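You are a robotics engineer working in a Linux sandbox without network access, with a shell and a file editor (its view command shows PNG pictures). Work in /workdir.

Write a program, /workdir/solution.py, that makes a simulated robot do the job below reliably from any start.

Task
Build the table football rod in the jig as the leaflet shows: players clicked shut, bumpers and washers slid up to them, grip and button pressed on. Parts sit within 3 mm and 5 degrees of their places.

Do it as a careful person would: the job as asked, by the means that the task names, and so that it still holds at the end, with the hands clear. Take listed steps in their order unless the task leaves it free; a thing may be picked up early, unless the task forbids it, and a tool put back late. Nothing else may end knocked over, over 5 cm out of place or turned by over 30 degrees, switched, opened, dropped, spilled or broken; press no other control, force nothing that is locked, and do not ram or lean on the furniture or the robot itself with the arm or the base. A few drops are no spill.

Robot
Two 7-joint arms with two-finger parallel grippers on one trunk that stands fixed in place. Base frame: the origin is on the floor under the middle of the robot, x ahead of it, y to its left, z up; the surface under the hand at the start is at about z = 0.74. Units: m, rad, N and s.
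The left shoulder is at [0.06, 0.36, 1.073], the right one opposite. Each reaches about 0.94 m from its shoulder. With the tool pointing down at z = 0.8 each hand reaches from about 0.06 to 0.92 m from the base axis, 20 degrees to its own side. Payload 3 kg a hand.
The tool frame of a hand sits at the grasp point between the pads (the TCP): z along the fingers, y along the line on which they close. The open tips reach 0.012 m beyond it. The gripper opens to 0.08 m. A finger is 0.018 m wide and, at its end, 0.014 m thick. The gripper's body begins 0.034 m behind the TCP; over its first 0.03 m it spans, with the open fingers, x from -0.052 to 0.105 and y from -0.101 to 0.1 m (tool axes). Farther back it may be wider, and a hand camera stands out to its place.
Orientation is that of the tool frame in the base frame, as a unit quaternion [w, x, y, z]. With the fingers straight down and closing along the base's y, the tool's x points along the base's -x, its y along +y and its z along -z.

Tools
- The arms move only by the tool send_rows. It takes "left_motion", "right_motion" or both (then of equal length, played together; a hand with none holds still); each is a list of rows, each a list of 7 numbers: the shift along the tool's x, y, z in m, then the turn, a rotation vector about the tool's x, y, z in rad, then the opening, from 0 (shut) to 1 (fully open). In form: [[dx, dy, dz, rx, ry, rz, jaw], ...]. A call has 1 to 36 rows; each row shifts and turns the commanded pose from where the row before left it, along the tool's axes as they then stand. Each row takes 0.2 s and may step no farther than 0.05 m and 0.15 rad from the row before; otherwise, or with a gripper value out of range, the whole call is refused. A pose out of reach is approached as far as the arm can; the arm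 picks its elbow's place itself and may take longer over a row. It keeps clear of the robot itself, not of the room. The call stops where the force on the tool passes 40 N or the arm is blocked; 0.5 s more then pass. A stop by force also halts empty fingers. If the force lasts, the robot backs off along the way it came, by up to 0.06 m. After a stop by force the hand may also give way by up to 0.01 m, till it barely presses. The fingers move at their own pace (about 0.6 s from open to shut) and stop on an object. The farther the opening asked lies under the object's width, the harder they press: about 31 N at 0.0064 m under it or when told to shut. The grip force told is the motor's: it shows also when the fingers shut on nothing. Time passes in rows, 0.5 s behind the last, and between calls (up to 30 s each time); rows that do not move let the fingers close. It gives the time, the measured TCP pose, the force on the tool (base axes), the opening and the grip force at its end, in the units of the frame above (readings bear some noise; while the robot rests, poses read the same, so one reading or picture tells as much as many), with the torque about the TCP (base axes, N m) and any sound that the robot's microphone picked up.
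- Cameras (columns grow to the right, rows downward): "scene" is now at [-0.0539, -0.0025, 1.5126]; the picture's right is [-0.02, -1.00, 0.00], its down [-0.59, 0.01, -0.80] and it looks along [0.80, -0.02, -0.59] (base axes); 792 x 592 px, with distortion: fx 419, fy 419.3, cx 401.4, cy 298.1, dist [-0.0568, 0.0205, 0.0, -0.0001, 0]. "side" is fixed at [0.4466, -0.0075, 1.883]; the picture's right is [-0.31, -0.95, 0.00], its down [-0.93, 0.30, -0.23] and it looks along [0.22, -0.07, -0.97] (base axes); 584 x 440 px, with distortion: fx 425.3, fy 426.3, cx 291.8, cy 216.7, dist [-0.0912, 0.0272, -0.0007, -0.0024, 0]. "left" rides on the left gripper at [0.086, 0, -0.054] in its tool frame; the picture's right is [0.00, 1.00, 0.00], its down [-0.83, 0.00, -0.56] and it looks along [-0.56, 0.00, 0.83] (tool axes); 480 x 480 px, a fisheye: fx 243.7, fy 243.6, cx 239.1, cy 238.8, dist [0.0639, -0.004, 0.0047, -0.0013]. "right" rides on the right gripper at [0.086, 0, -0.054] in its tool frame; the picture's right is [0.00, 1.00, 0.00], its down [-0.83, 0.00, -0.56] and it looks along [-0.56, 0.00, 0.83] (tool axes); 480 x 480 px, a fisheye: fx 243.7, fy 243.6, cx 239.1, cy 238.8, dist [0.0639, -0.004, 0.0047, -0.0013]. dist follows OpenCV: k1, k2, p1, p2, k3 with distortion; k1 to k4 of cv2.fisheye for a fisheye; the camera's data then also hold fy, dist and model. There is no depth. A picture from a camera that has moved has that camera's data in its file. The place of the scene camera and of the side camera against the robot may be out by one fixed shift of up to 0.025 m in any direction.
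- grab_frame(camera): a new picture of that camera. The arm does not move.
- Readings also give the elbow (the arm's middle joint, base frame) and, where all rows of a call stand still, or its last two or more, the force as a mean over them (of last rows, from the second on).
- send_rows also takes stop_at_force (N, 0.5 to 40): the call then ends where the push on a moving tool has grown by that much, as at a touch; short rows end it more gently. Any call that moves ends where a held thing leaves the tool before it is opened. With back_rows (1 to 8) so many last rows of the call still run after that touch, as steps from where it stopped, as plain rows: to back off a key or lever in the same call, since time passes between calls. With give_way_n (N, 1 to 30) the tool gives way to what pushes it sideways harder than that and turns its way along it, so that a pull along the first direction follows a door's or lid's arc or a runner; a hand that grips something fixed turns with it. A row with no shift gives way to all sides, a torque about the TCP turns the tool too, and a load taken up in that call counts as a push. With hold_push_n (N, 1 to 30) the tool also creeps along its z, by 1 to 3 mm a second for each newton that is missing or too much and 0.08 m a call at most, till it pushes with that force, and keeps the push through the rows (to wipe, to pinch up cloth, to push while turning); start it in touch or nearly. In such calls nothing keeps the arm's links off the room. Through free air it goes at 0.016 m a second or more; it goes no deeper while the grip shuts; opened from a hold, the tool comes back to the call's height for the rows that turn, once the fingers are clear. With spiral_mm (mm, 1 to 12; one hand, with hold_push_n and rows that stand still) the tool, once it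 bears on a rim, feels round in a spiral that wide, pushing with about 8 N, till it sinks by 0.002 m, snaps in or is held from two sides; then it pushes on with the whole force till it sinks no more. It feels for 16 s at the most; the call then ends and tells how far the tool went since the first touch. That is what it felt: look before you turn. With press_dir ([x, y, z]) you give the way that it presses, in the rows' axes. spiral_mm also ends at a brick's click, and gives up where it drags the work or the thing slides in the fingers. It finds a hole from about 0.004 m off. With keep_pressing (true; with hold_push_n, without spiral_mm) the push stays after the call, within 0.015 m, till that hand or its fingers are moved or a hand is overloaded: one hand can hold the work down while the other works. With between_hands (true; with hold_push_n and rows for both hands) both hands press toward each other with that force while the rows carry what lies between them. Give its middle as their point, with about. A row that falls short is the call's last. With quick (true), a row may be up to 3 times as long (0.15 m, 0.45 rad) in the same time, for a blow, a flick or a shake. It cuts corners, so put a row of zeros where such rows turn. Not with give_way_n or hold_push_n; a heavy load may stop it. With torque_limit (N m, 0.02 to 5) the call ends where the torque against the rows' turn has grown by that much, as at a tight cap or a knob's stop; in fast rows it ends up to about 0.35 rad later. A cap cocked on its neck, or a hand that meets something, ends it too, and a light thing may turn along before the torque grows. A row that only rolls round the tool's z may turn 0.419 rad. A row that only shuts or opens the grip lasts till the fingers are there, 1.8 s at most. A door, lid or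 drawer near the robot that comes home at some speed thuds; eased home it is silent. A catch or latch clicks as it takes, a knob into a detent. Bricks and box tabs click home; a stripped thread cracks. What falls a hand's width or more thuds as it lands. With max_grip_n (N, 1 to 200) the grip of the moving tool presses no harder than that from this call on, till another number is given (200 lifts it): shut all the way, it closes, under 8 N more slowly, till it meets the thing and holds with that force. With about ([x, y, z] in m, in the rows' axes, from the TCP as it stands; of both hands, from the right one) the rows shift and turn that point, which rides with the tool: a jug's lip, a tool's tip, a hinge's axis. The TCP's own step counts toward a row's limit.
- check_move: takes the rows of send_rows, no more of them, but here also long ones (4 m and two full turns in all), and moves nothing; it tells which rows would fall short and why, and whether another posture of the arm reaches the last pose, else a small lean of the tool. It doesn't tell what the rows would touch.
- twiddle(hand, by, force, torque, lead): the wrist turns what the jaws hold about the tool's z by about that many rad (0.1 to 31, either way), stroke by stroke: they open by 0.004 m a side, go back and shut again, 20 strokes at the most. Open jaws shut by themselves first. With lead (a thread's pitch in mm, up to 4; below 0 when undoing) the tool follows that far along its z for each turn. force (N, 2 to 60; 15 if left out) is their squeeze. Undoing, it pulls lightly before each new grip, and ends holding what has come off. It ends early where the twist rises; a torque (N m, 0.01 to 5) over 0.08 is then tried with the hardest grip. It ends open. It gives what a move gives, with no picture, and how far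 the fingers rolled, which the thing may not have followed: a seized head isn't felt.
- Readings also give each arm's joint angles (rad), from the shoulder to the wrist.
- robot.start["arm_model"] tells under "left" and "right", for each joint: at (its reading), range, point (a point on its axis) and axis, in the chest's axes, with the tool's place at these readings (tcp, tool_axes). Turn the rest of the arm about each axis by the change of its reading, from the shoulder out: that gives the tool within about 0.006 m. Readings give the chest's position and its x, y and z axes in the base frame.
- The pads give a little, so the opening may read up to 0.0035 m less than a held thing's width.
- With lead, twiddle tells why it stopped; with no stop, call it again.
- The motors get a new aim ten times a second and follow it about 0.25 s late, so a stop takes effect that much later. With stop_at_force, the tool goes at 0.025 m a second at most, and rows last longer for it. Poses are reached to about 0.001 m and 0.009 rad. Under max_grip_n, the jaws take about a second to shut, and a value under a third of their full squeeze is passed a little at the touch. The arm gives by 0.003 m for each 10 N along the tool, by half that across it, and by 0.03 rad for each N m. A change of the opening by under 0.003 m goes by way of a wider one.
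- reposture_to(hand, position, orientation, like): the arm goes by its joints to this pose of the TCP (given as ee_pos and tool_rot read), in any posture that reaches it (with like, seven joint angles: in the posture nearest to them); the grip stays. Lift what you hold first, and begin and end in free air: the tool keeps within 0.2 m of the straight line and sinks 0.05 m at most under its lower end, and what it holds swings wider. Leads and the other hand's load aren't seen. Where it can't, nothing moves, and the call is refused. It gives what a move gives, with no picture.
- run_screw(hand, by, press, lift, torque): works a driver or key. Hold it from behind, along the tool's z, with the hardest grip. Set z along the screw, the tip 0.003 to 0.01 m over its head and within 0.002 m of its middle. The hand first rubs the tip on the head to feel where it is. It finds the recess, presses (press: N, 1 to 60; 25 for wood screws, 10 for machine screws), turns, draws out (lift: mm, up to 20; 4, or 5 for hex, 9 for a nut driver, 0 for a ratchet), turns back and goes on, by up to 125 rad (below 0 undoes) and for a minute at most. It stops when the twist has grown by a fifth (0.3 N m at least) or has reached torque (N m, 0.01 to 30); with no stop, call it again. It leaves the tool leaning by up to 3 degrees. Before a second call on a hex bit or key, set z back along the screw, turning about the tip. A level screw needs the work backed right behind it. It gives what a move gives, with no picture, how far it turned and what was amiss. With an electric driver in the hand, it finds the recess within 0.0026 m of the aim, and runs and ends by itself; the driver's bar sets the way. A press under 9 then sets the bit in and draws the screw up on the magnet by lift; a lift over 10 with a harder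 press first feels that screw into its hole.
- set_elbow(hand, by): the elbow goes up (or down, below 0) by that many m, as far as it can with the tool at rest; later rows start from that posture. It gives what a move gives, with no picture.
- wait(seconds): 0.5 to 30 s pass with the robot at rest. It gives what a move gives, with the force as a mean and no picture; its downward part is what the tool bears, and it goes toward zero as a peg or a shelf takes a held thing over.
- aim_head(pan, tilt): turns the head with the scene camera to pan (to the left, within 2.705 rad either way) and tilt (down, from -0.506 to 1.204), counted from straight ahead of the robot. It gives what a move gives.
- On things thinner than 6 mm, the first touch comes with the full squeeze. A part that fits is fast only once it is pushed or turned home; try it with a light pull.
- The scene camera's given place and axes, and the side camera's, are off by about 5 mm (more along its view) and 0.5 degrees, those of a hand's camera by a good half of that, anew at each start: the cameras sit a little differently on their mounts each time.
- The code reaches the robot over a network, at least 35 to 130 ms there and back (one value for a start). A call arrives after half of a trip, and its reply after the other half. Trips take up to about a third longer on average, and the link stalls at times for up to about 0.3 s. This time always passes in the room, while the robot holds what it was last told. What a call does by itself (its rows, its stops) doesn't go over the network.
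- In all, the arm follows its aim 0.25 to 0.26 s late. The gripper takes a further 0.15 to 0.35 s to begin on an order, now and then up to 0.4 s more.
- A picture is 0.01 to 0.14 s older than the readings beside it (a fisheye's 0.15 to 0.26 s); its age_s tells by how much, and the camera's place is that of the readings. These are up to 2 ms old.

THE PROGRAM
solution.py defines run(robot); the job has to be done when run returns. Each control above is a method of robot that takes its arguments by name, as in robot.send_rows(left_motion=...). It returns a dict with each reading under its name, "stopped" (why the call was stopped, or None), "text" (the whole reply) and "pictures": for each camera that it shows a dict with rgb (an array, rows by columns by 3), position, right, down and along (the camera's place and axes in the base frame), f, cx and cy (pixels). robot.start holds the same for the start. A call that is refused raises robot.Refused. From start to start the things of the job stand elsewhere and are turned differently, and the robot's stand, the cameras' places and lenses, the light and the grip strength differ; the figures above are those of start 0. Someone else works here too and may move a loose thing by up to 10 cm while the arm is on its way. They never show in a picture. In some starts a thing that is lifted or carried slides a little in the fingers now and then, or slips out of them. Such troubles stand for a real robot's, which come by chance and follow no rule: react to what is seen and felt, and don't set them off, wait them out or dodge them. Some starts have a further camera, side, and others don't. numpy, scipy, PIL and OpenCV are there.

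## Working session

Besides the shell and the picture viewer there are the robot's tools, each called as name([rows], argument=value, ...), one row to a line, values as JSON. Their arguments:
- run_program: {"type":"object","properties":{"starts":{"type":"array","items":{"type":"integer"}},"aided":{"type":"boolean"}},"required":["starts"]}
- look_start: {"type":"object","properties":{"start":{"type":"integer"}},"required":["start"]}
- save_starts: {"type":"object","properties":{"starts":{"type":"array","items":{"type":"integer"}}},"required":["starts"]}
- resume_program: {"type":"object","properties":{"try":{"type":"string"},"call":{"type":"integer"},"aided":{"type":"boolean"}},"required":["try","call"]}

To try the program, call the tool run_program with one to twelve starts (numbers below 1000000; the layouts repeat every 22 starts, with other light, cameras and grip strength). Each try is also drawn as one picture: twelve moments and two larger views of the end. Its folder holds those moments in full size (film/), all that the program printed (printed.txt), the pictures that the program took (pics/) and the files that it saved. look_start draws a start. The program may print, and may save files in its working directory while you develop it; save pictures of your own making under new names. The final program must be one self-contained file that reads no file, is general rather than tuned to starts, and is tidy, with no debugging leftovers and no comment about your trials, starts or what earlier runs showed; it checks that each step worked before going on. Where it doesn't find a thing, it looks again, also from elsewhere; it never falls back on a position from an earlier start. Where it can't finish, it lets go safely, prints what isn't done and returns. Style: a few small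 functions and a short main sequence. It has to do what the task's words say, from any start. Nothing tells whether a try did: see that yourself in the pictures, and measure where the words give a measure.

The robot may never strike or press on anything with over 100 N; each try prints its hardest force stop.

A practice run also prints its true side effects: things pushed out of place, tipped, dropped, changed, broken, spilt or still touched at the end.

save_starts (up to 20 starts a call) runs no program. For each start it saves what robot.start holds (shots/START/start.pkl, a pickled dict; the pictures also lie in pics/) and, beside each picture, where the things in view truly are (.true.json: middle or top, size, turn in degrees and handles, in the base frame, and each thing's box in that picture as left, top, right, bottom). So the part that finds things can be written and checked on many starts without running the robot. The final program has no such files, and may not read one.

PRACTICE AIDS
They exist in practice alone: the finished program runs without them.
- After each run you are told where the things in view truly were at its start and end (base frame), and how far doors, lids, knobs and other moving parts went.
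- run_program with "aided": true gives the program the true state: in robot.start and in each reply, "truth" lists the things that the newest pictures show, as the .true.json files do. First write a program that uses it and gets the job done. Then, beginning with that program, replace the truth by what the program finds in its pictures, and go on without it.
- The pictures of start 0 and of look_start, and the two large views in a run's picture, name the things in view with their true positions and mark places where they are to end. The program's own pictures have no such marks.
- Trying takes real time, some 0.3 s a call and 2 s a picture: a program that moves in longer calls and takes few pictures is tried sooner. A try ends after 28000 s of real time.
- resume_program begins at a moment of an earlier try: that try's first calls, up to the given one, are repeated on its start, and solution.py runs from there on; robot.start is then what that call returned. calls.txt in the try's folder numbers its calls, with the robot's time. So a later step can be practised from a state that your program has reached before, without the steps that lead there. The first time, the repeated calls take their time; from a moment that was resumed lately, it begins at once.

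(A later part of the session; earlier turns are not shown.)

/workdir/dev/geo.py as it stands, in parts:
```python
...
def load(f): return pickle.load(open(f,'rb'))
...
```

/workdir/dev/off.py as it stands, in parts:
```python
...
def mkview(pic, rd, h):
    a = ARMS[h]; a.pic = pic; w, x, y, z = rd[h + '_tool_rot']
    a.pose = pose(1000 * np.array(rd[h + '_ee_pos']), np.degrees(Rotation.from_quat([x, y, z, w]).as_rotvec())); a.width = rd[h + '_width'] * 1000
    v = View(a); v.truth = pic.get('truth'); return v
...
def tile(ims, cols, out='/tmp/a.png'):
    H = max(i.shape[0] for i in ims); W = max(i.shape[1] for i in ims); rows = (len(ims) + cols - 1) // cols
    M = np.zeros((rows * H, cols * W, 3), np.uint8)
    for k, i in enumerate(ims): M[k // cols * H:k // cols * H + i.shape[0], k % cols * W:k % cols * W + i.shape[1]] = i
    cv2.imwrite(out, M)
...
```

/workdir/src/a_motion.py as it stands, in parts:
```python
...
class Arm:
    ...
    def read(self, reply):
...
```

```bash
cd /workdir; cat src/b_vision.py; cat dev/off.py; cat dev/log.py
```

```text
# ---------------------------------------------------------------- pictures

RED, DARK, WHITE, BROWN, YELLOW, GREY = range(6)


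def likeness(rgb):
    """How much a pixel looks like each of the colours; a step of 1 is a clear edge."""
    r, g, b = np.moveaxis(rgb + 10, -1, 0)
    top, low = np.maximum(np.maximum(r, g), b), np.minimum(np.minimum(r, g), b)
    return np.stack([np.minimum((2 * r - 2.6 * g + 0.6 * b) / (r + g), 0.8) / 0.22, -np.log(top) / 0.25,
                     low / top / 0.15, (r - g) / (r + g) / 0.05, (g - b) / (g + b) / 0.15, (r - b) / (r + b) / 0.05], -1)


class View:
    """A picture from a hand camera, with the tool pose at which it was taken."""

    def __init__(self, arm):
        picture = arm.robot.grab_frame(camera=arm.name)['pictures'][arm.name]
        self.arm, self.width = arm, arm.width
        self.rgb = np.asarray(picture['rgb'], np.float32)
        self.focal, self.centre = np.array([picture['f'], picture['fy']]), np.array([picture['cx'], picture['cy']])
        self.lens = np.r_[picture['dist'][::-1], 1]
        axes = Rotation.from_matrix(np.transpose([picture[name] for name in ('right', 'down', 'along')])).as_matrix()
        self.tool = arm.pose.copy()
        self.tool[:3, :3] = axes @ CAMERA[:3, :3].T

    @property
    def camera(self):
        return self.tool @ self.arm.mount

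    def project(self, points):
        """The pixels of points given in the camera's frame."""
        angle = np.arctan2(norm(points[..., :2]), points[..., 2])
        return unit(points[..., :2]) * (angle * np.polyval(self.lens, angle ** 2))[..., None] * self.focal + self.centre

    def on_level(self, pixels, z):
        """The points at height z that these pixels show."""
        flat = (pixels - self.centre) / self.focal
        angle = norm(flat)
        for _ in range(10):
            angle = norm(flat) / np.polyval(self.lens, angle ** 2)
        rays = np.c_[unit(flat) * np.sin(angle)[:, None], np.cos(angle)] @ self.camera[:3, :3].T
        return self.camera[:3, 3] + rays * ((z - self.camera[2, 3]) / np.minimum(rays[:, 2], -0.05))[:, None]

    def shows(self, points):
        """Which points are in the picture and hidden neither by the fingers nor by the gripper's body."""
        local, eye = apply(inv(self.tool), points), self.arm.mount[:3, 3]
        seen = apply(inv(self.arm.mount), local)
        clear = (unit(seen)[..., 2] > 0.47) & (abs(self.project(seen) - self.rgb.shape[0] / 2) < 232).all(-1)
        for x, low, inner in (27, -35, 0), (10, 11, self.width / 2 + 1.5), (-10, 11, self.width / 2 + 1.5):
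            passing = eye + (local - eye) * ((eye[0] - x) / np.maximum(eye[0] - local[..., 0], 1e-6))[..., None]
            clear &= (local[..., 0] > x) | (passing[..., 2] > low) | (abs(passing[..., 1]) < inner)
        return clear

    def sample(self, pixels):
        return cv2.remap(self.rgb, pixels.astype(np.float32), None, cv2.INTER_LINEAR)

    def edges(self, outline, T):
        """The visible edge points of an outline at pose T: in the camera's frame, as pixels, their normals, colours."""
        to_camera = inv(self.camera) @ T
        edge = outline(inv(to_camera)[:3, 3])
        edge = edge[self.shows(apply(T, edge[:, :3]))]
        points = apply(to_camera, edge[:, :3])
        pixels = self.project(points)
        along, out = (self.project(apply(to_camera, edge[:, :3] + 0.1 * edge[:, k:k + 3])) - pixels for k in (3, 6))
        normals = unit(along[:, ::-1] * [1, -1])
        return points, pixels, normals * np.sign((normals * out).sum(1))[:, None], edge[:, 9].astype(int)

    def misses(self, pixels, normals, colours, reach):
        """How many pixels outward the picture's edges lie, and where there is an edge at all."""
        steps, rows = np.arange(-reach - 2.5, reach + 2.6, 0.5), np.arange(len(pixels))
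        lines = pixels[:, None] + steps[:, None] * normals[:, None]
        rgb = sum(self.sample(lines + k * (normals[:, ::-1] * [1, -1])[:, None]) for k in (-1, 0, 1)) / 3
        like = likeness(rgb)[rows, :, colours]
        drops = like[:, 2:-8] - like[:, 8:-2]
        best = np.argmax(drops * (1 - 0.4 * abs(steps[5:-5]) / reach), 1)
        window = rgb[rows[:, None], best[:, None] + np.arange(11)]
        slope = np.maximum((np.diff(window, axis=1) * (window[:, 9] - window[:, 1])[:, None]).sum(2), 0) ** 2 + 1e-6
        return steps[best] + slope @ (0.25 + 0.5 * np.arange(10)) / slope.sum(1), drops[rows, best] > 1


def fit(outline, views, guess, slack, reaches=(6, 4, 2, 2), calibrate=False):
    """Moves a pose until its outline lies on the pictures' edges. Returns it, and the share of the outline found.

    slack tells how far the guess may be off along and about its own axes. With calibrate the camera's mount moves too.
    """
    T, arm = guess, views[0].arm
    stiffness = 1 / np.r_[slack, [4, 4, 4, 0.5, 0.5, 0.5] if calibrate else [1e-3] * 6] ** 2
    for reach in reaches:
        slopes, misses, count = [np.zeros((0, 12))], [[]], 0
        for view in views:
            points, pixels, normals, colours = view.edges(outline, T)
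            if len(points):
                miss, found = view.misses(pixels, normals, colours, reach)
                slope = ((view.project(points[:, None] + 0.01 * np.eye(3)) - pixels[:, None]) * normals[:, None]).sum(2) * 100
                to_part = inv(T) @ view.camera
                local = slope @ to_part[:3, :3].T
                slopes.append(np.c_[local, np.radians(np.cross(apply(to_part, points), local)),
                                    -slope, -np.radians(np.cross(points, slope))][found])
                misses.append(miss[found])
                count += len(points)
        slopes, misses, step = np.vstack(slopes), np.concatenate(misses), np.zeros(12)
        strayed = np.concatenate([np.r_[D[:3, 3], turn_of(D)] for D in (inv(guess) @ T, inv(CAMERA) @ arm.mount)])
        strayed[6:] *= calibrate
        for scale in reach * np.array([0.6, 0.4, 0.25, 0.18, 0.18]):
            weighted = slopes.T / (scale ** 2 + (misses - slopes @ step) ** 2) / 4
            step = np.linalg.solve(weighted @ slopes + np.diag(stiffness), weighted @ misses - stiffness * strayed)
        T = T @ pose(step[:3], step[3:6])
        if calibrate:
            arm.mount = arm.mount @ pose(step[6:9], step[9:])
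    return T, np.sum(abs(misses - slopes @ step) < 1) / max(count, 15)


# ---------------------------------------------------------------- outlines

def edge(points, along, out, colour):
    """Rows of point, direction, direction away from the colour, and colour."""
    return np.c_[points, np.broadcast_to(along, points.shape), np.broadcast_to(out, points.shape), [colour] * len(points)]


def line(a, b, out, colour, spacing=2.5):
    a, b = np.array(a, float), np.array(b, float)
    return edge(np.linspace(a, b, int(norm(b - a) / spacing) + 3)[1:-1], unit(b - a), out, colour)


RAYS = np.array([[np.cos(a), 0, np.sin(a)] for a in np.radians(np.arange(5, 360, 10))])


def band(eye, y, radius, out, colour):
    """The visible half of a colour's border round the y axis."""
    return edge(RAYS * radius + Y * y, np.cross(RAYS, Y), out * Y, colour)[RAYS @ unit(eye - Y * y) > 0.3]


def flanks(eye, y0, y1, radius, colour):
    """The two straight borders of a cylinder along the y axis."""
    towards, spread = np.arctan2(eye[2], eye[0]), np.arccos(min(radius / np.hypot(eye[0], eye[2]), 1))
    outs = [np.array([np.cos(a), 0, np.sin(a)]) for a in (towards - spread, towards + spread)]
    return np.vstack([line(out * radius + Y * y0, out * radius + Y * y1, out, colour, 3) for out in outs])


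def drum(eye, y0, y1, radius, colour):
    """The silhouette of a cylinder along the y axis."""
    rims = [edge(RAYS * radius + Y * y, np.cross(RAYS, Y), RAYS + out * Y, colour)[(RAYS @ eye > radius) != (out * (eye[1] - y) > 0)]
            for y, out in ((y0, -1), (y1, 1))]
    return np.vstack(rims + [flanks(eye, y0, y1, radius, colour)])


def jig_outline(eye):
    """The dark figures on the floors of the three nests, from the rod's axis over the middle one."""
    head = RAYS[::2][:, [0, 2, 1]]
    figure = [edge(head * 10.65 + X * 29.4, np.cross(head, Z), head, DARK), line((15.6, -8, 0), (15.6, 8, 0), X, DARK)]
    for side in (-1, 1):
        for x0, x1, half in (-79, -68.6, 9.3), (-68.6, -44, 7.65), (-42, -24.15, 12.35), (-24.15, 15.6, 15.05):
            figure.append(line((x0, side * half, 0), (x1, side * half, 0), side * Y, DARK, 3.5))
        figure.append(line((-44, side * 7.65, 0), (-44, side * 12.35, 0), -X, DARK))
    return np.vstack([np.vstack(figure) + np.r_[0, y, -13, np.zeros(7)] for y in (-170, 0, 170)])


def shell_outline(eye, back):
    """Half a player, head along x, from the middle of its thickness at the groove. back is +1 if its back is up."""
    seen = np.array([eye[0], eye[1], back * eye[2] + 6.5])

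    def border(axis, out, wall, span, thick, colour, joint=0.0):
        """The silhouette of a wall that is sharp at the mating face (depth 0) and rounded at the back."""
        section = [(0, joint), (0, thick - 2.5), (0.75, thick - 0.75), (2.5, thick)] if seen[2] > 0 or not joint else [(0, 0)]
        inset, depth = max(section, key=lambda c: (out * (wall - seen[axis]) - c[0]) / (abs(seen[2] - c[1]) + 1e-6))
        ends = [np.r_[np.roll([wall - out * inset, along], axis), back * (depth - 6.5)] for along in span]
        return line(*ends, out * np.eye(3)[axis], colour)

    lines = [border(0, -1, -85.8, (-8, 8), 12.6, DARK), border(0, 1, -70, (-7, 7), 12.6, DARK, 6.5),
             border(0, -1, -44, (-7, 7), 12.6, WHITE, 8), border(0, 1, -24, (-11, 11), 12.6, WHITE, 10)]
    for side in (-1, 1):
        lines.append(border(0, 1, 16, (9 * side, 15 * side), 13, RED))
        for span, half, thick, colour in (((-84, -72), 11, 12.6, DARK), ((-67, -47), 9, 8.7, RED), ((-42, -26), 14, 12.6, WHITE),
                                          ((-23, -8), 16.9, 13, RED), ((8, 15), 16.9, 13, RED)):
            lines.append(border(1, side, side * half, span, thick, colour))
    return np.vstack(lines)


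def pegged_outline(eye):
    return shell_outline(eye, -1)


def striped_outline(eye):
    stripes = [line((-19, y + 2.2 * side, 6.4), (11, y + 2.2 * side, 6.4), side * Y, WHITE, 6) for y in (-8, 0, 8) for side in (-1, 1)]
    ends = [line((x, y - 1, 6.4), (x, y + 1, 6.4), out * X, WHITE) for y in (-8, 0, 8) for x, out in ((-21.1, -1), (13.4, 1))]
    return np.vstack([shell_outline(eye, 1)] + (stripes + ends if eye[2] > 10 else []))


# offline helpers
import sys, pickle, glob, numpy as np, cv2
np.set_printoptions(precision=2, suppress=True, linewidth=170)
for f in sorted(glob.glob('/workdir/src/[a-d]_*.py')): exec(compile(open(f).read(), f, 'exec'))
class FakeArm(Arm):
    def __init__(self, name):
        self.name, self.mount, self.robot = name, CAMERA, self
        self.side = 1 if name == 'left' else -1; self.shoulder = np.array([60, 360 * self.side, 1073.])
    def grab_frame(self, camera): return {'pictures': {camera: self.pic}}
ARMS = {h: FakeArm(h) for h in ('left', 'right')}
def mkview(pic, rd, h):
    a = ARMS[h]; a.pic = pic; w, x, y, z = rd[h + '_tool_rot']
    a.pose = pose(1000 * np.array(rd[h + '_ee_pos']), np.degrees(Rotation.from_quat([x, y, z, w]).as_rotvec())); a.width = rd[h + '_width'] * 1000
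    v = View(a); v.truth = pic.get('truth'); return v
def old(f, h):
    p = pickle.load(open('/workdir/runs/' + f + '.pkl', 'rb')); v = mkview(p, p, h); v.name = f; return v
def olds(pat, h): return [old(f[14:-4], h) for f in sorted(glob.glob('/workdir/runs/' + pat + '.pkl'))]
def vec(T): return np.r_[T[:3, 3], turn_of(T)]
def draw(view, outline, T, sc=4, pad=20, reach=2, size=None):
    P, uv, n, c = view.edges(outline, T)
    if not len(P): return np.zeros((10, 10, 3), np.uint8)
    m, ok = view.misses(uv, n, c, reach)
    lo = np.maximum(uv.min(0) - pad, 0).astype(int); hi = np.minimum(uv.max(0) + pad, 479).astype(int)
    if size: sc = size / max(hi - lo)
    im = cv2.resize(view.rgb[lo[1]:hi[1], lo[0]:hi[0], ::-1].astype(np.uint8), None, fx=sc, fy=sc, interpolation=cv2.INTER_CUBIC)
    for u, k, o in zip(uv, m, ok):
        cv2.circle(im, tuple(((u - lo + .5) * sc - .5).round().astype(int)), 1, (0, 255, 0) if o and abs(k) < 1 else (0, 255, 255) if o else (255, 0, 255), -1)
    cv2.putText(im, getattr(view, 'name', '')[-14:], (2, 12), 0, 0.45, (255, 255, 255), 1)
    return im
def tile(ims, cols, out='/tmp/a.png'):
    H = max(i.shape[0] for i in ims); W = max(i.shape[1] for i in ims); rows = (len(ims) + cols - 1) // cols
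    M = np.zeros((rows * H, cols * W, 3), np.uint8)
    for k, i in enumerate(ims): M[k // cols * H:k // cols * H + i.shape[0], k % cols * W:k % cols * W + i.shape[1]] = i
    cv2.imwrite(out, M)
def cal0():
    for h, pat in ('right', '007_start0/rn?'), ('left', '007_start0/ln?'):
        vs = olds(pat, h)
        J, q = fit(jig_outline, vs, shift(810, -130, 793), [10, 10, 10, .02, .02, 2], (12, 9, 6, 4, 3, 2, 2, 2), True)
        print(h, vec(J), round(q, 2), vec(inv(CAMERA) @ ARMS[h].mount))
    return J

# ---- debug layer (not part of the final program)
import pickle, time as _time
np.set_printoptions(precision=1, suppress=True, linewidth=200)
_views = [0]
_view_init = View.__init__
class _Cam:
    def __init__(self, robot): self.robot = robot
    def grab_frame(self, camera):
        self.reply = self.robot.grab_frame(camera=camera); return self.reply
def _logged_view(self, arm):
    robot = arm.robot; arm.robot = cam = _Cam(robot)
    _view_init(self, arm); arm.robot = robot
    pic = dict(cam.reply['pictures'][arm.name])
    for k in (arm.name + '_ee_pos', arm.name + '_tool_rot', arm.name + '_width'): pic[k] = arm.reply[k]
    pic['truth'], pic['hand'], pic['mount'] = cam.reply.get('truth'), arm.name, arm.mount
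    self.name, self.truth = f'v{_views[0]:03d}', pic['truth']; _views[0] += 1
    pic['rgb'] = cv2.imencode('.png', np.asarray(pic['rgb']))[1]
    pickle.dump(pic, open(self.name + '.pkl', 'wb'))
View.__init__ = _logged_view
def vec(T): return np.r_[T[:3, 3], turn_of(T)]
```

```bash
cd /workdir; cat dev/e11.py; cat dev/roundfit.py; ls dev runs
```

```text
def run(robot):
    arms = [Arm(robot, 'right'), Arm(robot, 'left')]
    y0 = [t['centre'][1] * 1000 for t in robot.start['truth'] if 'rod' in t['name']][0]
    park = {a: hand(480, 480 * a.side, 1000) for a in arms}
    print(move(park))
    for a in arms:
        for y in 170, 500:
            print(move({a: hand(700, y * a.side, 1000)}, rest=2)); View(a)
        print(move({a: park[a]}))
    for a in arms:
        s = a.side; C = shift(810 - 25, y0 + 170 * s, 780)
        for yaw, lean, roll, d in (0, 25, 0, 90), (50, 10, 15, 60), (-70, 0, -15, 60), (-130, 20, 20, 70), (-180, 5, 0, 50):
            G = C @ spin(X, roll * s) @ hand(0, 0, 0, yaw * s, lean) @ shift(0, 0, -d)
            print(a.reaches(G), a.stretch(G), move({a: G}, rest=2)); View(a)
        print(move({a: at_height(a.aim, 950)}, {a: park[a]}))
exec(open('/workdir/dev/off.py').read())
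from scipy.optimize import least_squares
J=cal0()
rb=olds('007_start0/rb?','right'); rg=olds('007_start0/rg?','right'); lb=olds('007_start0/lb?','left')
def tune(name,outline,p0,items,slack):
    p=np.array(p0,float); p0=p.copy()
    for it in range(5):
        H=[]
        for I in items:
            I[1],q=fit(lambda e:outline(e,p),I[0],I[1],slack,(4,3,2))
            if it==4: print(name,vec(I[1]),round(q,2))
            for v in I[0]:
                M=inv(v.camera)@I[1]; eye=inv(M)[:3,3]; E=outline(eye,p); vis=v.shows(apply(I[1],E[:,:3]))
                if not vis.any(): continue
                P,uv,n,c=v.edges(lambda e:outline(e,p),I[1]); m,ok=v.misses(uv,n,c,3 if it<2 else 2)
                H.append((v,M,eye,vis,uv+m[:,None]*n,n,ok,E))
        cols=[]
        def res(q):
            out=[]
            for v,M,eye,vis,h,n,ok,E in H:
                F=outline(eye,q)
                if F.shape!=E.shape: F=E
                out.append(((v.project(apply(M,F[vis,:3]))-h)*n).sum(1)[ok])
            return np.concatenate(out)
        r=res(p); Jm=np.array([(res(p+1e-3*e)-r)/1e-3 for e in np.eye(len(p))]).T; d=np.zeros(len(p))
        for k in range(8):
            w=1/(.1+(r+Jm@d)**2); d=-np.linalg.solve(Jm.T*w@Jm+np.eye(len(p))*.5,Jm.T*w@r)
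        p=p+d
    print(name,p,np.median(abs(r)).round(2))
    return [draw(v,lambda e:outline(e,p),items[0][1],size=310,pad=10) for v in items[0][0][:6]]
S=[3,3,3,2,.001,3]
ims=tune('washer',lambda e,p:drum(e,-p[0],p[0],p[1],WHITE),[3.4,15],[[rb,shift(641.5,-316,763.3)],[lb,shift(641.3,56,763.3)]],S)
ims+=tune('bumper',lambda e,p:drum(e,-p[0],p[0],p[1],DARK),[11.9,15],[[rb,shift(639,-265,763.3)],[lb,shift(639,5,763.3)]],S)
ims+=tune('button',lambda e,p:np.vstack([drum(e,-p[0],p[0],p[1],RED)]+([drum(e,p[3]-2,p[3],p[2],RED)] if e[1]>0 else [])),[5.9,13,5,14],[[rg,shift(641,-203.2,761.3)]],S)
ims+=tune('grip',lambda e,p:np.vstack([drum(e,-p[0],p[0],p[1],BROWN)]+[band(e,p[2]+k*p[3]+s*p[4],p[1],s,DARK) for k in (-1,0,1) for s in (-1,1)]),[47.9,14.4,30,6,1],[[rg,shift(641,-100,762.5)]],S)
rr=olds('007_start0/rr?','right')+olds('008_start0/rodR0','right'); lr=olds('007_start0/lr?','left')+olds('008_start0/rodL0','left')
ims+=tune('yellow',lambda e,p:np.vstack([flanks(e,-20,20,p[1],YELLOW),band(e,-p[0],p[1],-1,YELLOW),band(e,p[0],p[1],1,YELLOW)]),[21,7],[[rr,shift(905,-439.5,777)]],[3,3,3,.1,.001,.1])+[ims[0]*0]*2
ims+=tune('steel',lambda e,p:drum(e,-50,0,p[0],GREY),[7],[[lr,shift(905,205,777)]],[3,3,3,.1,.001,.1])
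tile(ims,6)
dev:
ba.py
base.py
dbg.py
e1.py
e10.py
e11.py
e2.py
e3.py
e4.py
e5.py
e6.py
e7.py
e8.py
e9.py
fitdev.py
geo.py
log.py
m0.npy
m2.py
m_nest.py
mont.py
mount_left.npy
mount_right.npy
off.py
p1_motion.py
roundfit.py
shellfit.py

runs:
002_start1
004_start0
005_start0
006_start0
007_start0
008_start0
009_start0
010_start0
011_start0
012_start0
013_start0
014_start12
014_start21
014_start3
014_start7
014_start8
014_start9
```

```bash
cd /workdir; cat truth.py; python3 truth.py | cut -c1-260; cat dev/e10.py
```

```text
import json,glob,pickle,sys
for n in range(24):
    th={}
    for f in glob.glob(f'shots/{n}/pics/*.true.json'):
        for t in json.load(open(f))['things']:
            th[(t['name'],tuple(t['centre']))]=t
    s=pickle.load(open(f'shots/{n}/start.pkl','rb'))
    print('==',n,list(s['pictures']),s['left_ee_pos'],s['right_ee_pos'], s['chest position'])
    print('  ',' | '.join(f"{k[0][:6]} {k[1][0]:.3f} {k[1][1]:.3f} {k[1][2]:.3f} {t['yaw']:.0f}" for k,t in sorted(th.items())))
== 0 ['scene', 'right', 'left', 'side'] [0.4825, 0.0503, 1.0256] [0.5651, -0.398, 1.0476] [0.0001, 0.0001, 1.073]
   end bu 0.641 -0.199 0.761 134 | nylon  0.641 0.056 0.763 -180 | nylon  0.642 -0.316 0.763 -180 | pegged 0.641 0.116 0.749 -115 | pegged 0.672 0.287 0.749 170 | pegged 0.776 0.279 0.749 8 | rubber 0.639 -0.265 0.763 0 | rubber 0.639 0.005 0.763 0 | steel  0.
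== 1 ['scene', 'right', 'left', 'side'] [0.4786, 0.0808, 1.0248] [0.4401, -0.3564, 1.0249] [0.0, 0.0, 1.073]
   end bu 0.641 -0.199 0.761 134 | nylon  0.641 0.056 0.763 -180 | nylon  0.642 -0.316 0.763 -180 | pegged 0.624 0.179 0.749 -34 | pegged 0.646 0.299 0.749 -73 | pegged 0.841 0.239 0.749 170 | rubber 0.639 -0.265 0.763 0 | rubber 0.639 0.005 0.763 0 | steel  0
== 2 ['scene', 'right', 'left', 'side'] [0.5068, 0.1427, 1.0894] [0.4535, -0.3496, 1.0349] [-0.0001, -0.0, 1.0731]
   end bu 0.641 -0.199 0.761 134 | nylon  0.641 0.056 0.763 -180 | nylon  0.642 -0.316 0.763 -180 | pegged 0.636 0.201 0.749 114 | pegged 0.755 0.308 0.749 -121 | pegged 0.818 0.180 0.749 39 | rubber 0.639 -0.265 0.763 0 | rubber 0.639 0.005 0.763 0 | steel  0
== 3 ['scene', 'right', 'left', 'side'] [0.6261, 0.1269, 1.0082] [0.4609, -0.3022, 1.0913] [0.0001, 0.0002, 1.0729]
   end bu 0.641 -0.199 0.761 134 | nylon  0.641 0.056 0.763 -180 | nylon  0.642 -0.316 0.763 -180 | pegged 0.582 0.144 0.749 172 | pegged 0.703 0.351 0.749 -69 | pegged 0.798 0.188 0.749 44 | rubber 0.639 -0.265 0.763 0 | rubber 0.639 0.005 0.763 0 | steel  0.
== 4 ['scene', 'right', 'left', 'side'] [0.627, 0.1612, 1.0651] [0.5148, -0.374, 1.0559] [-0.0002, -0.0001, 1.0728]
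   end bu 0.641 -0.199 0.761 134 | nylon  0.641 -0.316 0.763 -180 | nylon  0.641 0.056 0.763 -180 | pegged 0.625 0.165 0.749 -24 | pegged 0.717 0.352 0.749 24 | pegged 0.750 0.197 0.749 -139 | rubber 0.639 -0.265 0.763 0 | rubber 0.639 0.005 0.763 0 | steel  0
== 5 ['scene', 'right', 'left', 'side'] [0.5005, 0.12, 1.03] [0.4259, -0.2983, 1.0023] [0.0001, 0.0001, 1.073]
   end bu 0.641 -0.199 0.761 134 | nylon  0.641 0.056 0.763 -180 | nylon  0.642 -0.316 0.763 -180 | pegged 0.610 0.331 0.749 22 | pegged 0.631 0.144 0.749 146 | pegged 0.751 0.304 0.749 -146 | rubber 0.639 -0.265 0.763 0 | rubber 0.639 0.005 0.763 0 | steel  0
== 6 ['scene', 'right', 'left', 'side'] [0.5712, 0.131, 1.0189] [0.4764, -0.3877, 1.0351] [0.0, 0.0001, 1.073]
   end bu 0.641 -0.199 0.761 134 | nylon  0.641 -0.316 0.763 -180 | nylon  0.641 0.056 0.763 -180 | pegged 0.627 0.193 0.749 45 | pegged 0.739 0.328 0.749 108 | pegged 0.801 0.185 0.749 -166 | rubber 0.639 -0.265 0.763 0 | rubber 0.639 0.005 0.763 0 | steel  0
== 7 ['scene', 'right', 'left', 'side'] [0.67, 0.1194, 0.9941] [0.4452, -0.3147, 1.0764] [-0.0001, -0.0002, 1.0728]
   end bu 0.641 -0.249 0.761 134 | nylon  0.641 0.006 0.763 -180 | nylon  0.642 -0.366 0.763 -180 | pegged 0.682 0.312 0.749 -11 | pegged 0.706 0.077 0.749 -67 | pegged 0.729 0.199 0.749 -91 | rubber 0.639 -0.315 0.763 0 | rubber 0.639 -0.045 0.763 0 | steel  
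== 8 ['scene', 'right', 'left', 'side'] [0.6311, 0.1746, 1.0037] [0.4866, -0.3602, 1.0624] [-0.0001, -0.0001, 1.0728]
   end bu 0.641 -0.199 0.761 134 | nylon  0.641 -0.316 0.763 -180 | nylon  0.641 0.056 0.763 -180 | pegged 0.640 0.356 0.749 103 | pegged 0.719 0.145 0.749 124 | pegged 0.832 0.256 0.749 179 | rubber 0.639 -0.265 0.763 0 | rubber 0.639 0.005 0.763 0 | steel  0
== 9 ['scene', 'right', 'left', 'side'] [0.4652, 0.2191, 0.9971] [0.5082, -0.1867, 1.0285] [0.0, 0.0001, 1.073]
   end bu 0.641 0.001 0.761 134 | nylon  0.641 -0.116 0.763 -180 | nylon  0.641 0.256 0.763 -180 | pegged 0.642 0.355 0.749 176 | pegged 0.756 0.527 0.749 -90 | pegged 0.786 0.399 0.749 -117 | rubber 0.639 -0.065 0.763 0 | rubber 0.639 0.205 0.763 0 | steel  0
== 10 ['scene', 'right', 'left', 'side'] [0.6052, 0.1372, 1.0969] [0.459, -0.2922, 1.0712] [0.0, 0.0001, 1.0729]
   end bu 0.641 -0.199 0.761 134 | nylon  0.641 0.056 0.763 -180 | nylon  0.642 -0.316 0.763 -180 | pegged 0.582 -0.014 0.749 5 | pegged 0.663 0.149 0.749 82 | pegged 0.740 0.309 0.749 23 | rubber 0.639 -0.265 0.763 0 | rubber 0.639 0.005 0.763 0 | steel  0.90
== 11 ['scene', 'right', 'left', 'side'] [0.4782, 0.0822, 0.9971] [0.4549, -0.2613, 1.0782] [0.0, 0.0001, 1.0731]
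   end bu 0.641 -0.199 0.761 134 | nylon  0.641 0.056 0.763 -180 | nylon  0.642 -0.316 0.763 -180 | pegged 0.562 0.066 0.749 6 | pegged 0.629 0.345 0.749 119 | pegged 0.774 0.217 0.749 -158 | rubber 0.639 -0.265 0.763 0 | rubber 0.639 0.005 0.763 0 | steel  0.
== 12 ['scene', 'right', 'left', 'side'] [0.5995, 0.1288, 1.0842] [0.5314, -0.4255, 1.0661] [0.0002, 0.0002, 1.0728]
   end bu 0.641 -0.199 0.761 134 | nylon  0.641 -0.316 0.763 -180 | nylon  0.641 0.056 0.763 -180 | pegged 0.639 0.398 0.749 65 | pegged 0.801 0.139 0.749 -69 | pegged 0.814 0.276 0.749 -75 | rubber 0.639 -0.265 0.763 0 | rubber 0.639 0.005 0.763 0 | steel  0.
== 13 ['scene', 'right', 'left', 'side'] [0.4064, 0.0585, 1.0893] [0.5119, -0.2936, 1.086] [0.0001, 0.0001, 1.073]
   end bu 0.641 -0.199 0.761 134 | nylon  0.641 0.056 0.763 -180 | nylon  0.642 -0.316 0.763 -180 | pegged 0.570 -0.105 0.749 -171 | pegged 0.640 0.191 0.749 106 | pegged 0.739 0.369 0.749 -103 | rubber 0.639 -0.265 0.763 0 | rubber 0.639 0.005 0.763 0 | steel
== 14 ['scene', 'right', 'left', 'side'] [0.408, 0.0452, 1.0682] [0.407, -0.3633, 1.0509] [-0.0, -0.0, 1.073]
   end bu 0.641 -0.249 0.761 134 | nylon  0.641 0.006 0.763 -180 | nylon  0.642 -0.366 0.763 -180 | pegged 0.670 0.215 0.749 -101 | pegged 0.680 0.113 0.749 -81 | pegged 0.871 0.162 0.749 -65 | rubber 0.639 -0.315 0.763 0 | rubber 0.639 -0.045 0.763 0 | steel 
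== 15 ['scene', 'right', 'left', 'side'] [0.5867, 0.1711, 1.0583] [0.4979, -0.3995, 1.0765] [0.0001, 0.0, 1.073]
   end bu 0.641 -0.199 0.761 134 | nylon  0.641 0.056 0.763 -180 | nylon  0.642 -0.316 0.763 -180 | pegged 0.673 0.127 0.749 -69 | pegged 0.760 0.353 0.749 -105 | pegged 0.770 0.218 0.749 -88 | rubber 0.639 -0.265 0.763 0 | rubber 0.639 0.005 0.763 0 | steel  
== 16 ['scene', 'right', 'left', 'side'] [0.6744, 0.0346, 1.0589] [0.5433, -0.4015, 1.0349] [-0.0002, -0.0002, 1.0728]
   end bu 0.641 -0.249 0.761 134 | nylon  0.641 0.006 0.763 -180 | nylon  0.642 -0.366 0.763 -180 | pegged 0.683 0.310 0.749 -121 | pegged 0.695 0.145 0.749 -61 | pegged 0.832 0.162 0.749 -176 | rubber 0.639 -0.315 0.763 0 | rubber 0.639 -0.045 0.763 0 | steel
== 17 ['scene', 'right', 'left', 'side'] [0.4632, 0.2433, 1.0633] [0.4984, -0.2172, 1.02] [-0.0001, 0.0, 1.073]
   end bu 0.641 0.001 0.761 134 | nylon  0.641 0.256 0.763 -180 | nylon  0.642 -0.116 0.763 -180 | pegged 0.694 0.462 0.749 74 | pegged 0.744 0.343 0.749 -115 | pegged 0.790 0.566 0.749 126 | rubber 0.638 0.205 0.763 0 | rubber 0.639 -0.065 0.763 0 | steel  0.
== 18 ['scene', 'right', 'left', 'side'] [0.5118, 0.1573, 1.0302] [0.492, -0.3177, 0.9983] [0.0001, 0.0, 1.073]
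   end bu 0.641 -0.199 0.761 134 | nylon  0.641 0.056 0.763 -180 | nylon  0.642 -0.316 0.763 -180 | pegged 0.671 0.177 0.749 -68 | pegged 0.791 0.299 0.749 -143 | pegged 0.824 0.165 0.749 133 | rubber 0.639 -0.265 0.763 0 | rubber 0.639 0.005 0.763 0 | steel  
== 19 ['scene', 'right', 'left', 'side'] [0.6239, 0.2141, 1.0909] [0.5472, -0.3271, 1.0219] [-0.0001, -0.0002, 1.073]
   end bu 0.641 -0.149 0.761 134 | nylon  0.641 -0.266 0.763 -180 | nylon  0.641 0.106 0.763 -180 | pegged 0.676 0.249 0.749 58 | pegged 0.752 0.445 0.749 100 | pegged 0.824 0.246 0.749 179 | rubber 0.639 -0.215 0.763 0 | rubber 0.639 0.055 0.763 0 | steel  0.
== 20 ['scene', 'right', 'left', 'side'] [0.6238, 0.1943, 1.0979] [0.4924, -0.3867, 1.0588] [-0.0001, -0.0003, 1.073]
   end bu 0.641 -0.199 0.761 134 | nylon  0.641 0.056 0.763 -180 | nylon  0.642 -0.316 0.763 -180 | pegged 0.608 0.164 0.749 126 | pegged 0.654 0.340 0.749 70 | pegged 0.761 0.204 0.749 -13 | rubber 0.639 -0.265 0.763 0 | rubber 0.639 0.005 0.763 0 | steel  0.
== 21 ['scene', 'right', 'left', 'side'] [0.6313, 0.1759, 0.9967] [0.426, -0.3355, 1.0448] [-0.0, 0.0, 1.073]
   end bu 0.641 -0.199 0.761 134 | nylon  0.641 -0.316 0.763 -180 | nylon  0.641 0.056 0.763 -180 | pegged 0.643 0.121 0.749 109 | pegged 0.698 0.221 0.749 105 | pegged 0.705 0.331 0.749 -52 | rubber 0.639 -0.265 0.763 0 | rubber 0.639 0.005 0.763 0 | steel  0
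== 22 ['scene', 'right', 'left', 'side'] [0.4791, 0.0755, 1.0012] [0.441, -0.2872, 1.0246] [0.0001, -0.0002, 1.073]
   end bu 0.641 -0.199 0.761 134 | nylon  0.641 0.056 0.763 -180 | nylon  0.642 -0.316 0.763 -180 | pegged 0.641 0.116 0.749 -115 | pegged 0.672 0.287 0.749 170 | pegged 0.776 0.279 0.749 8 | rubber 0.639 -0.265 0.763 0 | rubber 0.639 0.005 0.763 0 | steel  0.
== 23 ['scene', 'right', 'left', 'side'] [0.6392, 0.1192, 1.026] [0.5305, -0.2928, 1.0294] [0.0, -0.0, 1.073]
   end bu 0.641 -0.199 0.761 134 | nylon  0.641 0.056 0.763 -180 | nylon  0.642 -0.316 0.763 -180 | pegged 0.624 0.179 0.749 -34 | pegged 0.646 0.299 0.749 -73 | pegged 0.841 0.239 0.749 170 | rubber 0.639 -0.265 0.763 0 | rubber 0.639 0.005 0.763 0 | steel  0
Y0 = -129.7
def pick(a, G, opening=50):
    a.opening = opening
    move({a: at_height(a.aim, max(0.88, a.aim[2,3]))}, {a: at_height(G, 0.88)}, {a: moved(G, Z*0.025)}, rest=2)
    settle({a: moved(G, Z*0.025)})
    move({a: moved(a.aim, -Z*0.025)}, step=10, rest=1, stop_at_force=8); say(a, 'at', G)
    set_jaws([a], 0); say(a, 'shut', G)
    move({a: at_height(a.aim, 0.79)}, step=10, stop_at_force=10); say(a, 'up')
    move({a: at_height(a.aim, 0.83)}, step=20, rest=3)
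def spiral(a, d, name, push=10):
    cut = move({a: moved(a.aim, d * 0.016)}, step=2, stop_at_force=3); say(a, name + ' touch')
    play({a: [a.aim] * 3}, hold_push_n=push, spiral_mm=5, press_dir=(a.aim[:3, :3].T @ d).tolist()); say(a, name + ' spiral'); print(a.reply['stopped'])
def run(robot):
    resumed(robot)
    L, R = Arm(robot, 'left'), Arm(robot, 'right')
    a = R; end = Y0 - 370
    move({R: tool(650, -420, 950, 90)})
    def on(y, g, dx=0, dz=0): return shift(810.2 + dx, y, 793.3 + dz) @ g
    for name, x, y, half, seat, off, dx, dz in ('bumper', 639, 135, 12, 199, 0, 0, 3.5), ('washer', 641.3, 186, 3.5, 214.5, 3, -3, -3):
        g = tool(0, -off, 5, 90)
        pick(a, shift(x, -130 - y, 763.3) @ spin(Y, -4) @ g, 46)
        pre = on(end - half - 8, g, dx, dz); move({a: at_height(pre, 0.83)}, {a: pre}, rest=2); settle({a: pre}); snap(a, name + '1')
        spiral(a, Y, name, 6)
        G = on(Y0 - seat + 5, g)
        move({a: on(max(a.aim[1, 3] * 1000 + off, end + 10), g)}, {a: G}, step=5, stop_at_force=6); say(a, 'along', G)
        set_jaws([a], 46)
        if name == 'washer':
            show(snap(a, name + '3'), name, 'bumper')
            move({a: moved(a.aim, -Y * 0.016)}, step=10); set_jaws([a], 19); say(a, 'fork')
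            move({a: moved(a.aim, Y * 0.016)}, step=2, stop_at_force=4); say(a, 'pushed')
            move({a: moved(a.aim, -Y * 0.006)}, step=5); set_jaws([a], 46)
        move({a: a.aim @ shift(0, 0, -40)}, {a: at_height(a.aim, 0.88)}, rest=2); show(snap(a, name + '4'), 'bumper', 'washer', 'rod')
    g = tool(0, 15, 5, 90)
    pick(a, shift(641, -100, 762.8) @ spin(Y, -2) @ g, 46)
    pre = on(end - 56, g, 2, -2); move({a: at_height(pre, 0.83)}, {a: pre}, rest=2); settle({a: pre}); snap(a, 'g1')
    spiral(a, Y, 'grip', 10)
    move({a: on(end + 4, g)}, step=3, stop_at_force=12); say(a, 'grip on')
    set_jaws([a], 46); ye = a.pose[1, 3] * 1000 - 15 - 48
    move({a: a.aim @ shift(0, 0, -40)}, {a: at_height(a.aim, 0.88)}, rest=2); show(snap(a, 'g4'), 'grip', 'rod')
    move({a: tool(810, ye, 840, 90)}, rest=3); snap(a, 'g5')
    move({a: tool(830, ye + 30, 850, 30)}, rest=3); snap(a, 'g6')
    g = tool(0, -3, 5.5, 90)
    pick(a, shift(641, -203.2, 761.3) @ g, 42)
    pre = on(ye - 22, g); move({a: at_height(pre, 0.83)}, {a: pre}, rest=2); settle({a: pre}); snap(a, 'c1')
    spiral(a, Y, 'button', 10); show(snap(a, 'c2'), 'button', 'grip', 'rod')
    set_jaws([a], 46)
    move({a: moved(a.aim, -Y * 0.02)}, step=10); set_jaws([a], 0); show(snap(a, 'c3'), 'button', 'grip', 'rod')
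    move({a: moved(a.aim, Y * 0.02)}, step=2, stop_at_force=15); say(a, 'pushed')
    move({a: moved(a.aim, -Y * 0.01)}, step=5); set_jaws([a], 46)
    move({a: a.aim @ shift(0, 0, -40)}, rest=2); show(snap(a, 'c4'), 'button', 'grip', 'rod')
    move({a: tool(830, ye + 10, 850, 30)}, rest=3); snap(a, 'c5')
    move({a: tool(790, ye, 850, 170)}, rest=3); snap(a, 'c6')
```

```bash
cd /workdir/dev; cat >> off.py <<'EOF'
def new(f):
    p = pickle.load(open('/workdir/runs/' + f + '.pkl', 'rb')); p['rgb'] = cv2.imdecode(p['rgb'], 1)
    v = mkview(p, p, p['hand']); v.name = f; v.mount0 = p['mount']; return v
def news(run, ks): return [new(f'{run}/v{k:03d}') for k in ks]
EOF
cat > t1.py <<'EOF'
exec(open('/workdir/dev/off.py').read())
ims=[]
for s in (7,21):
    ims+=[v.rgb[...,::-1].astype(np.uint8) for v in news(f'014_start{s}',(3,2,0,1))]
tile(ims,4)
EOF
python3 t1.py
```

```text
(no output)
```

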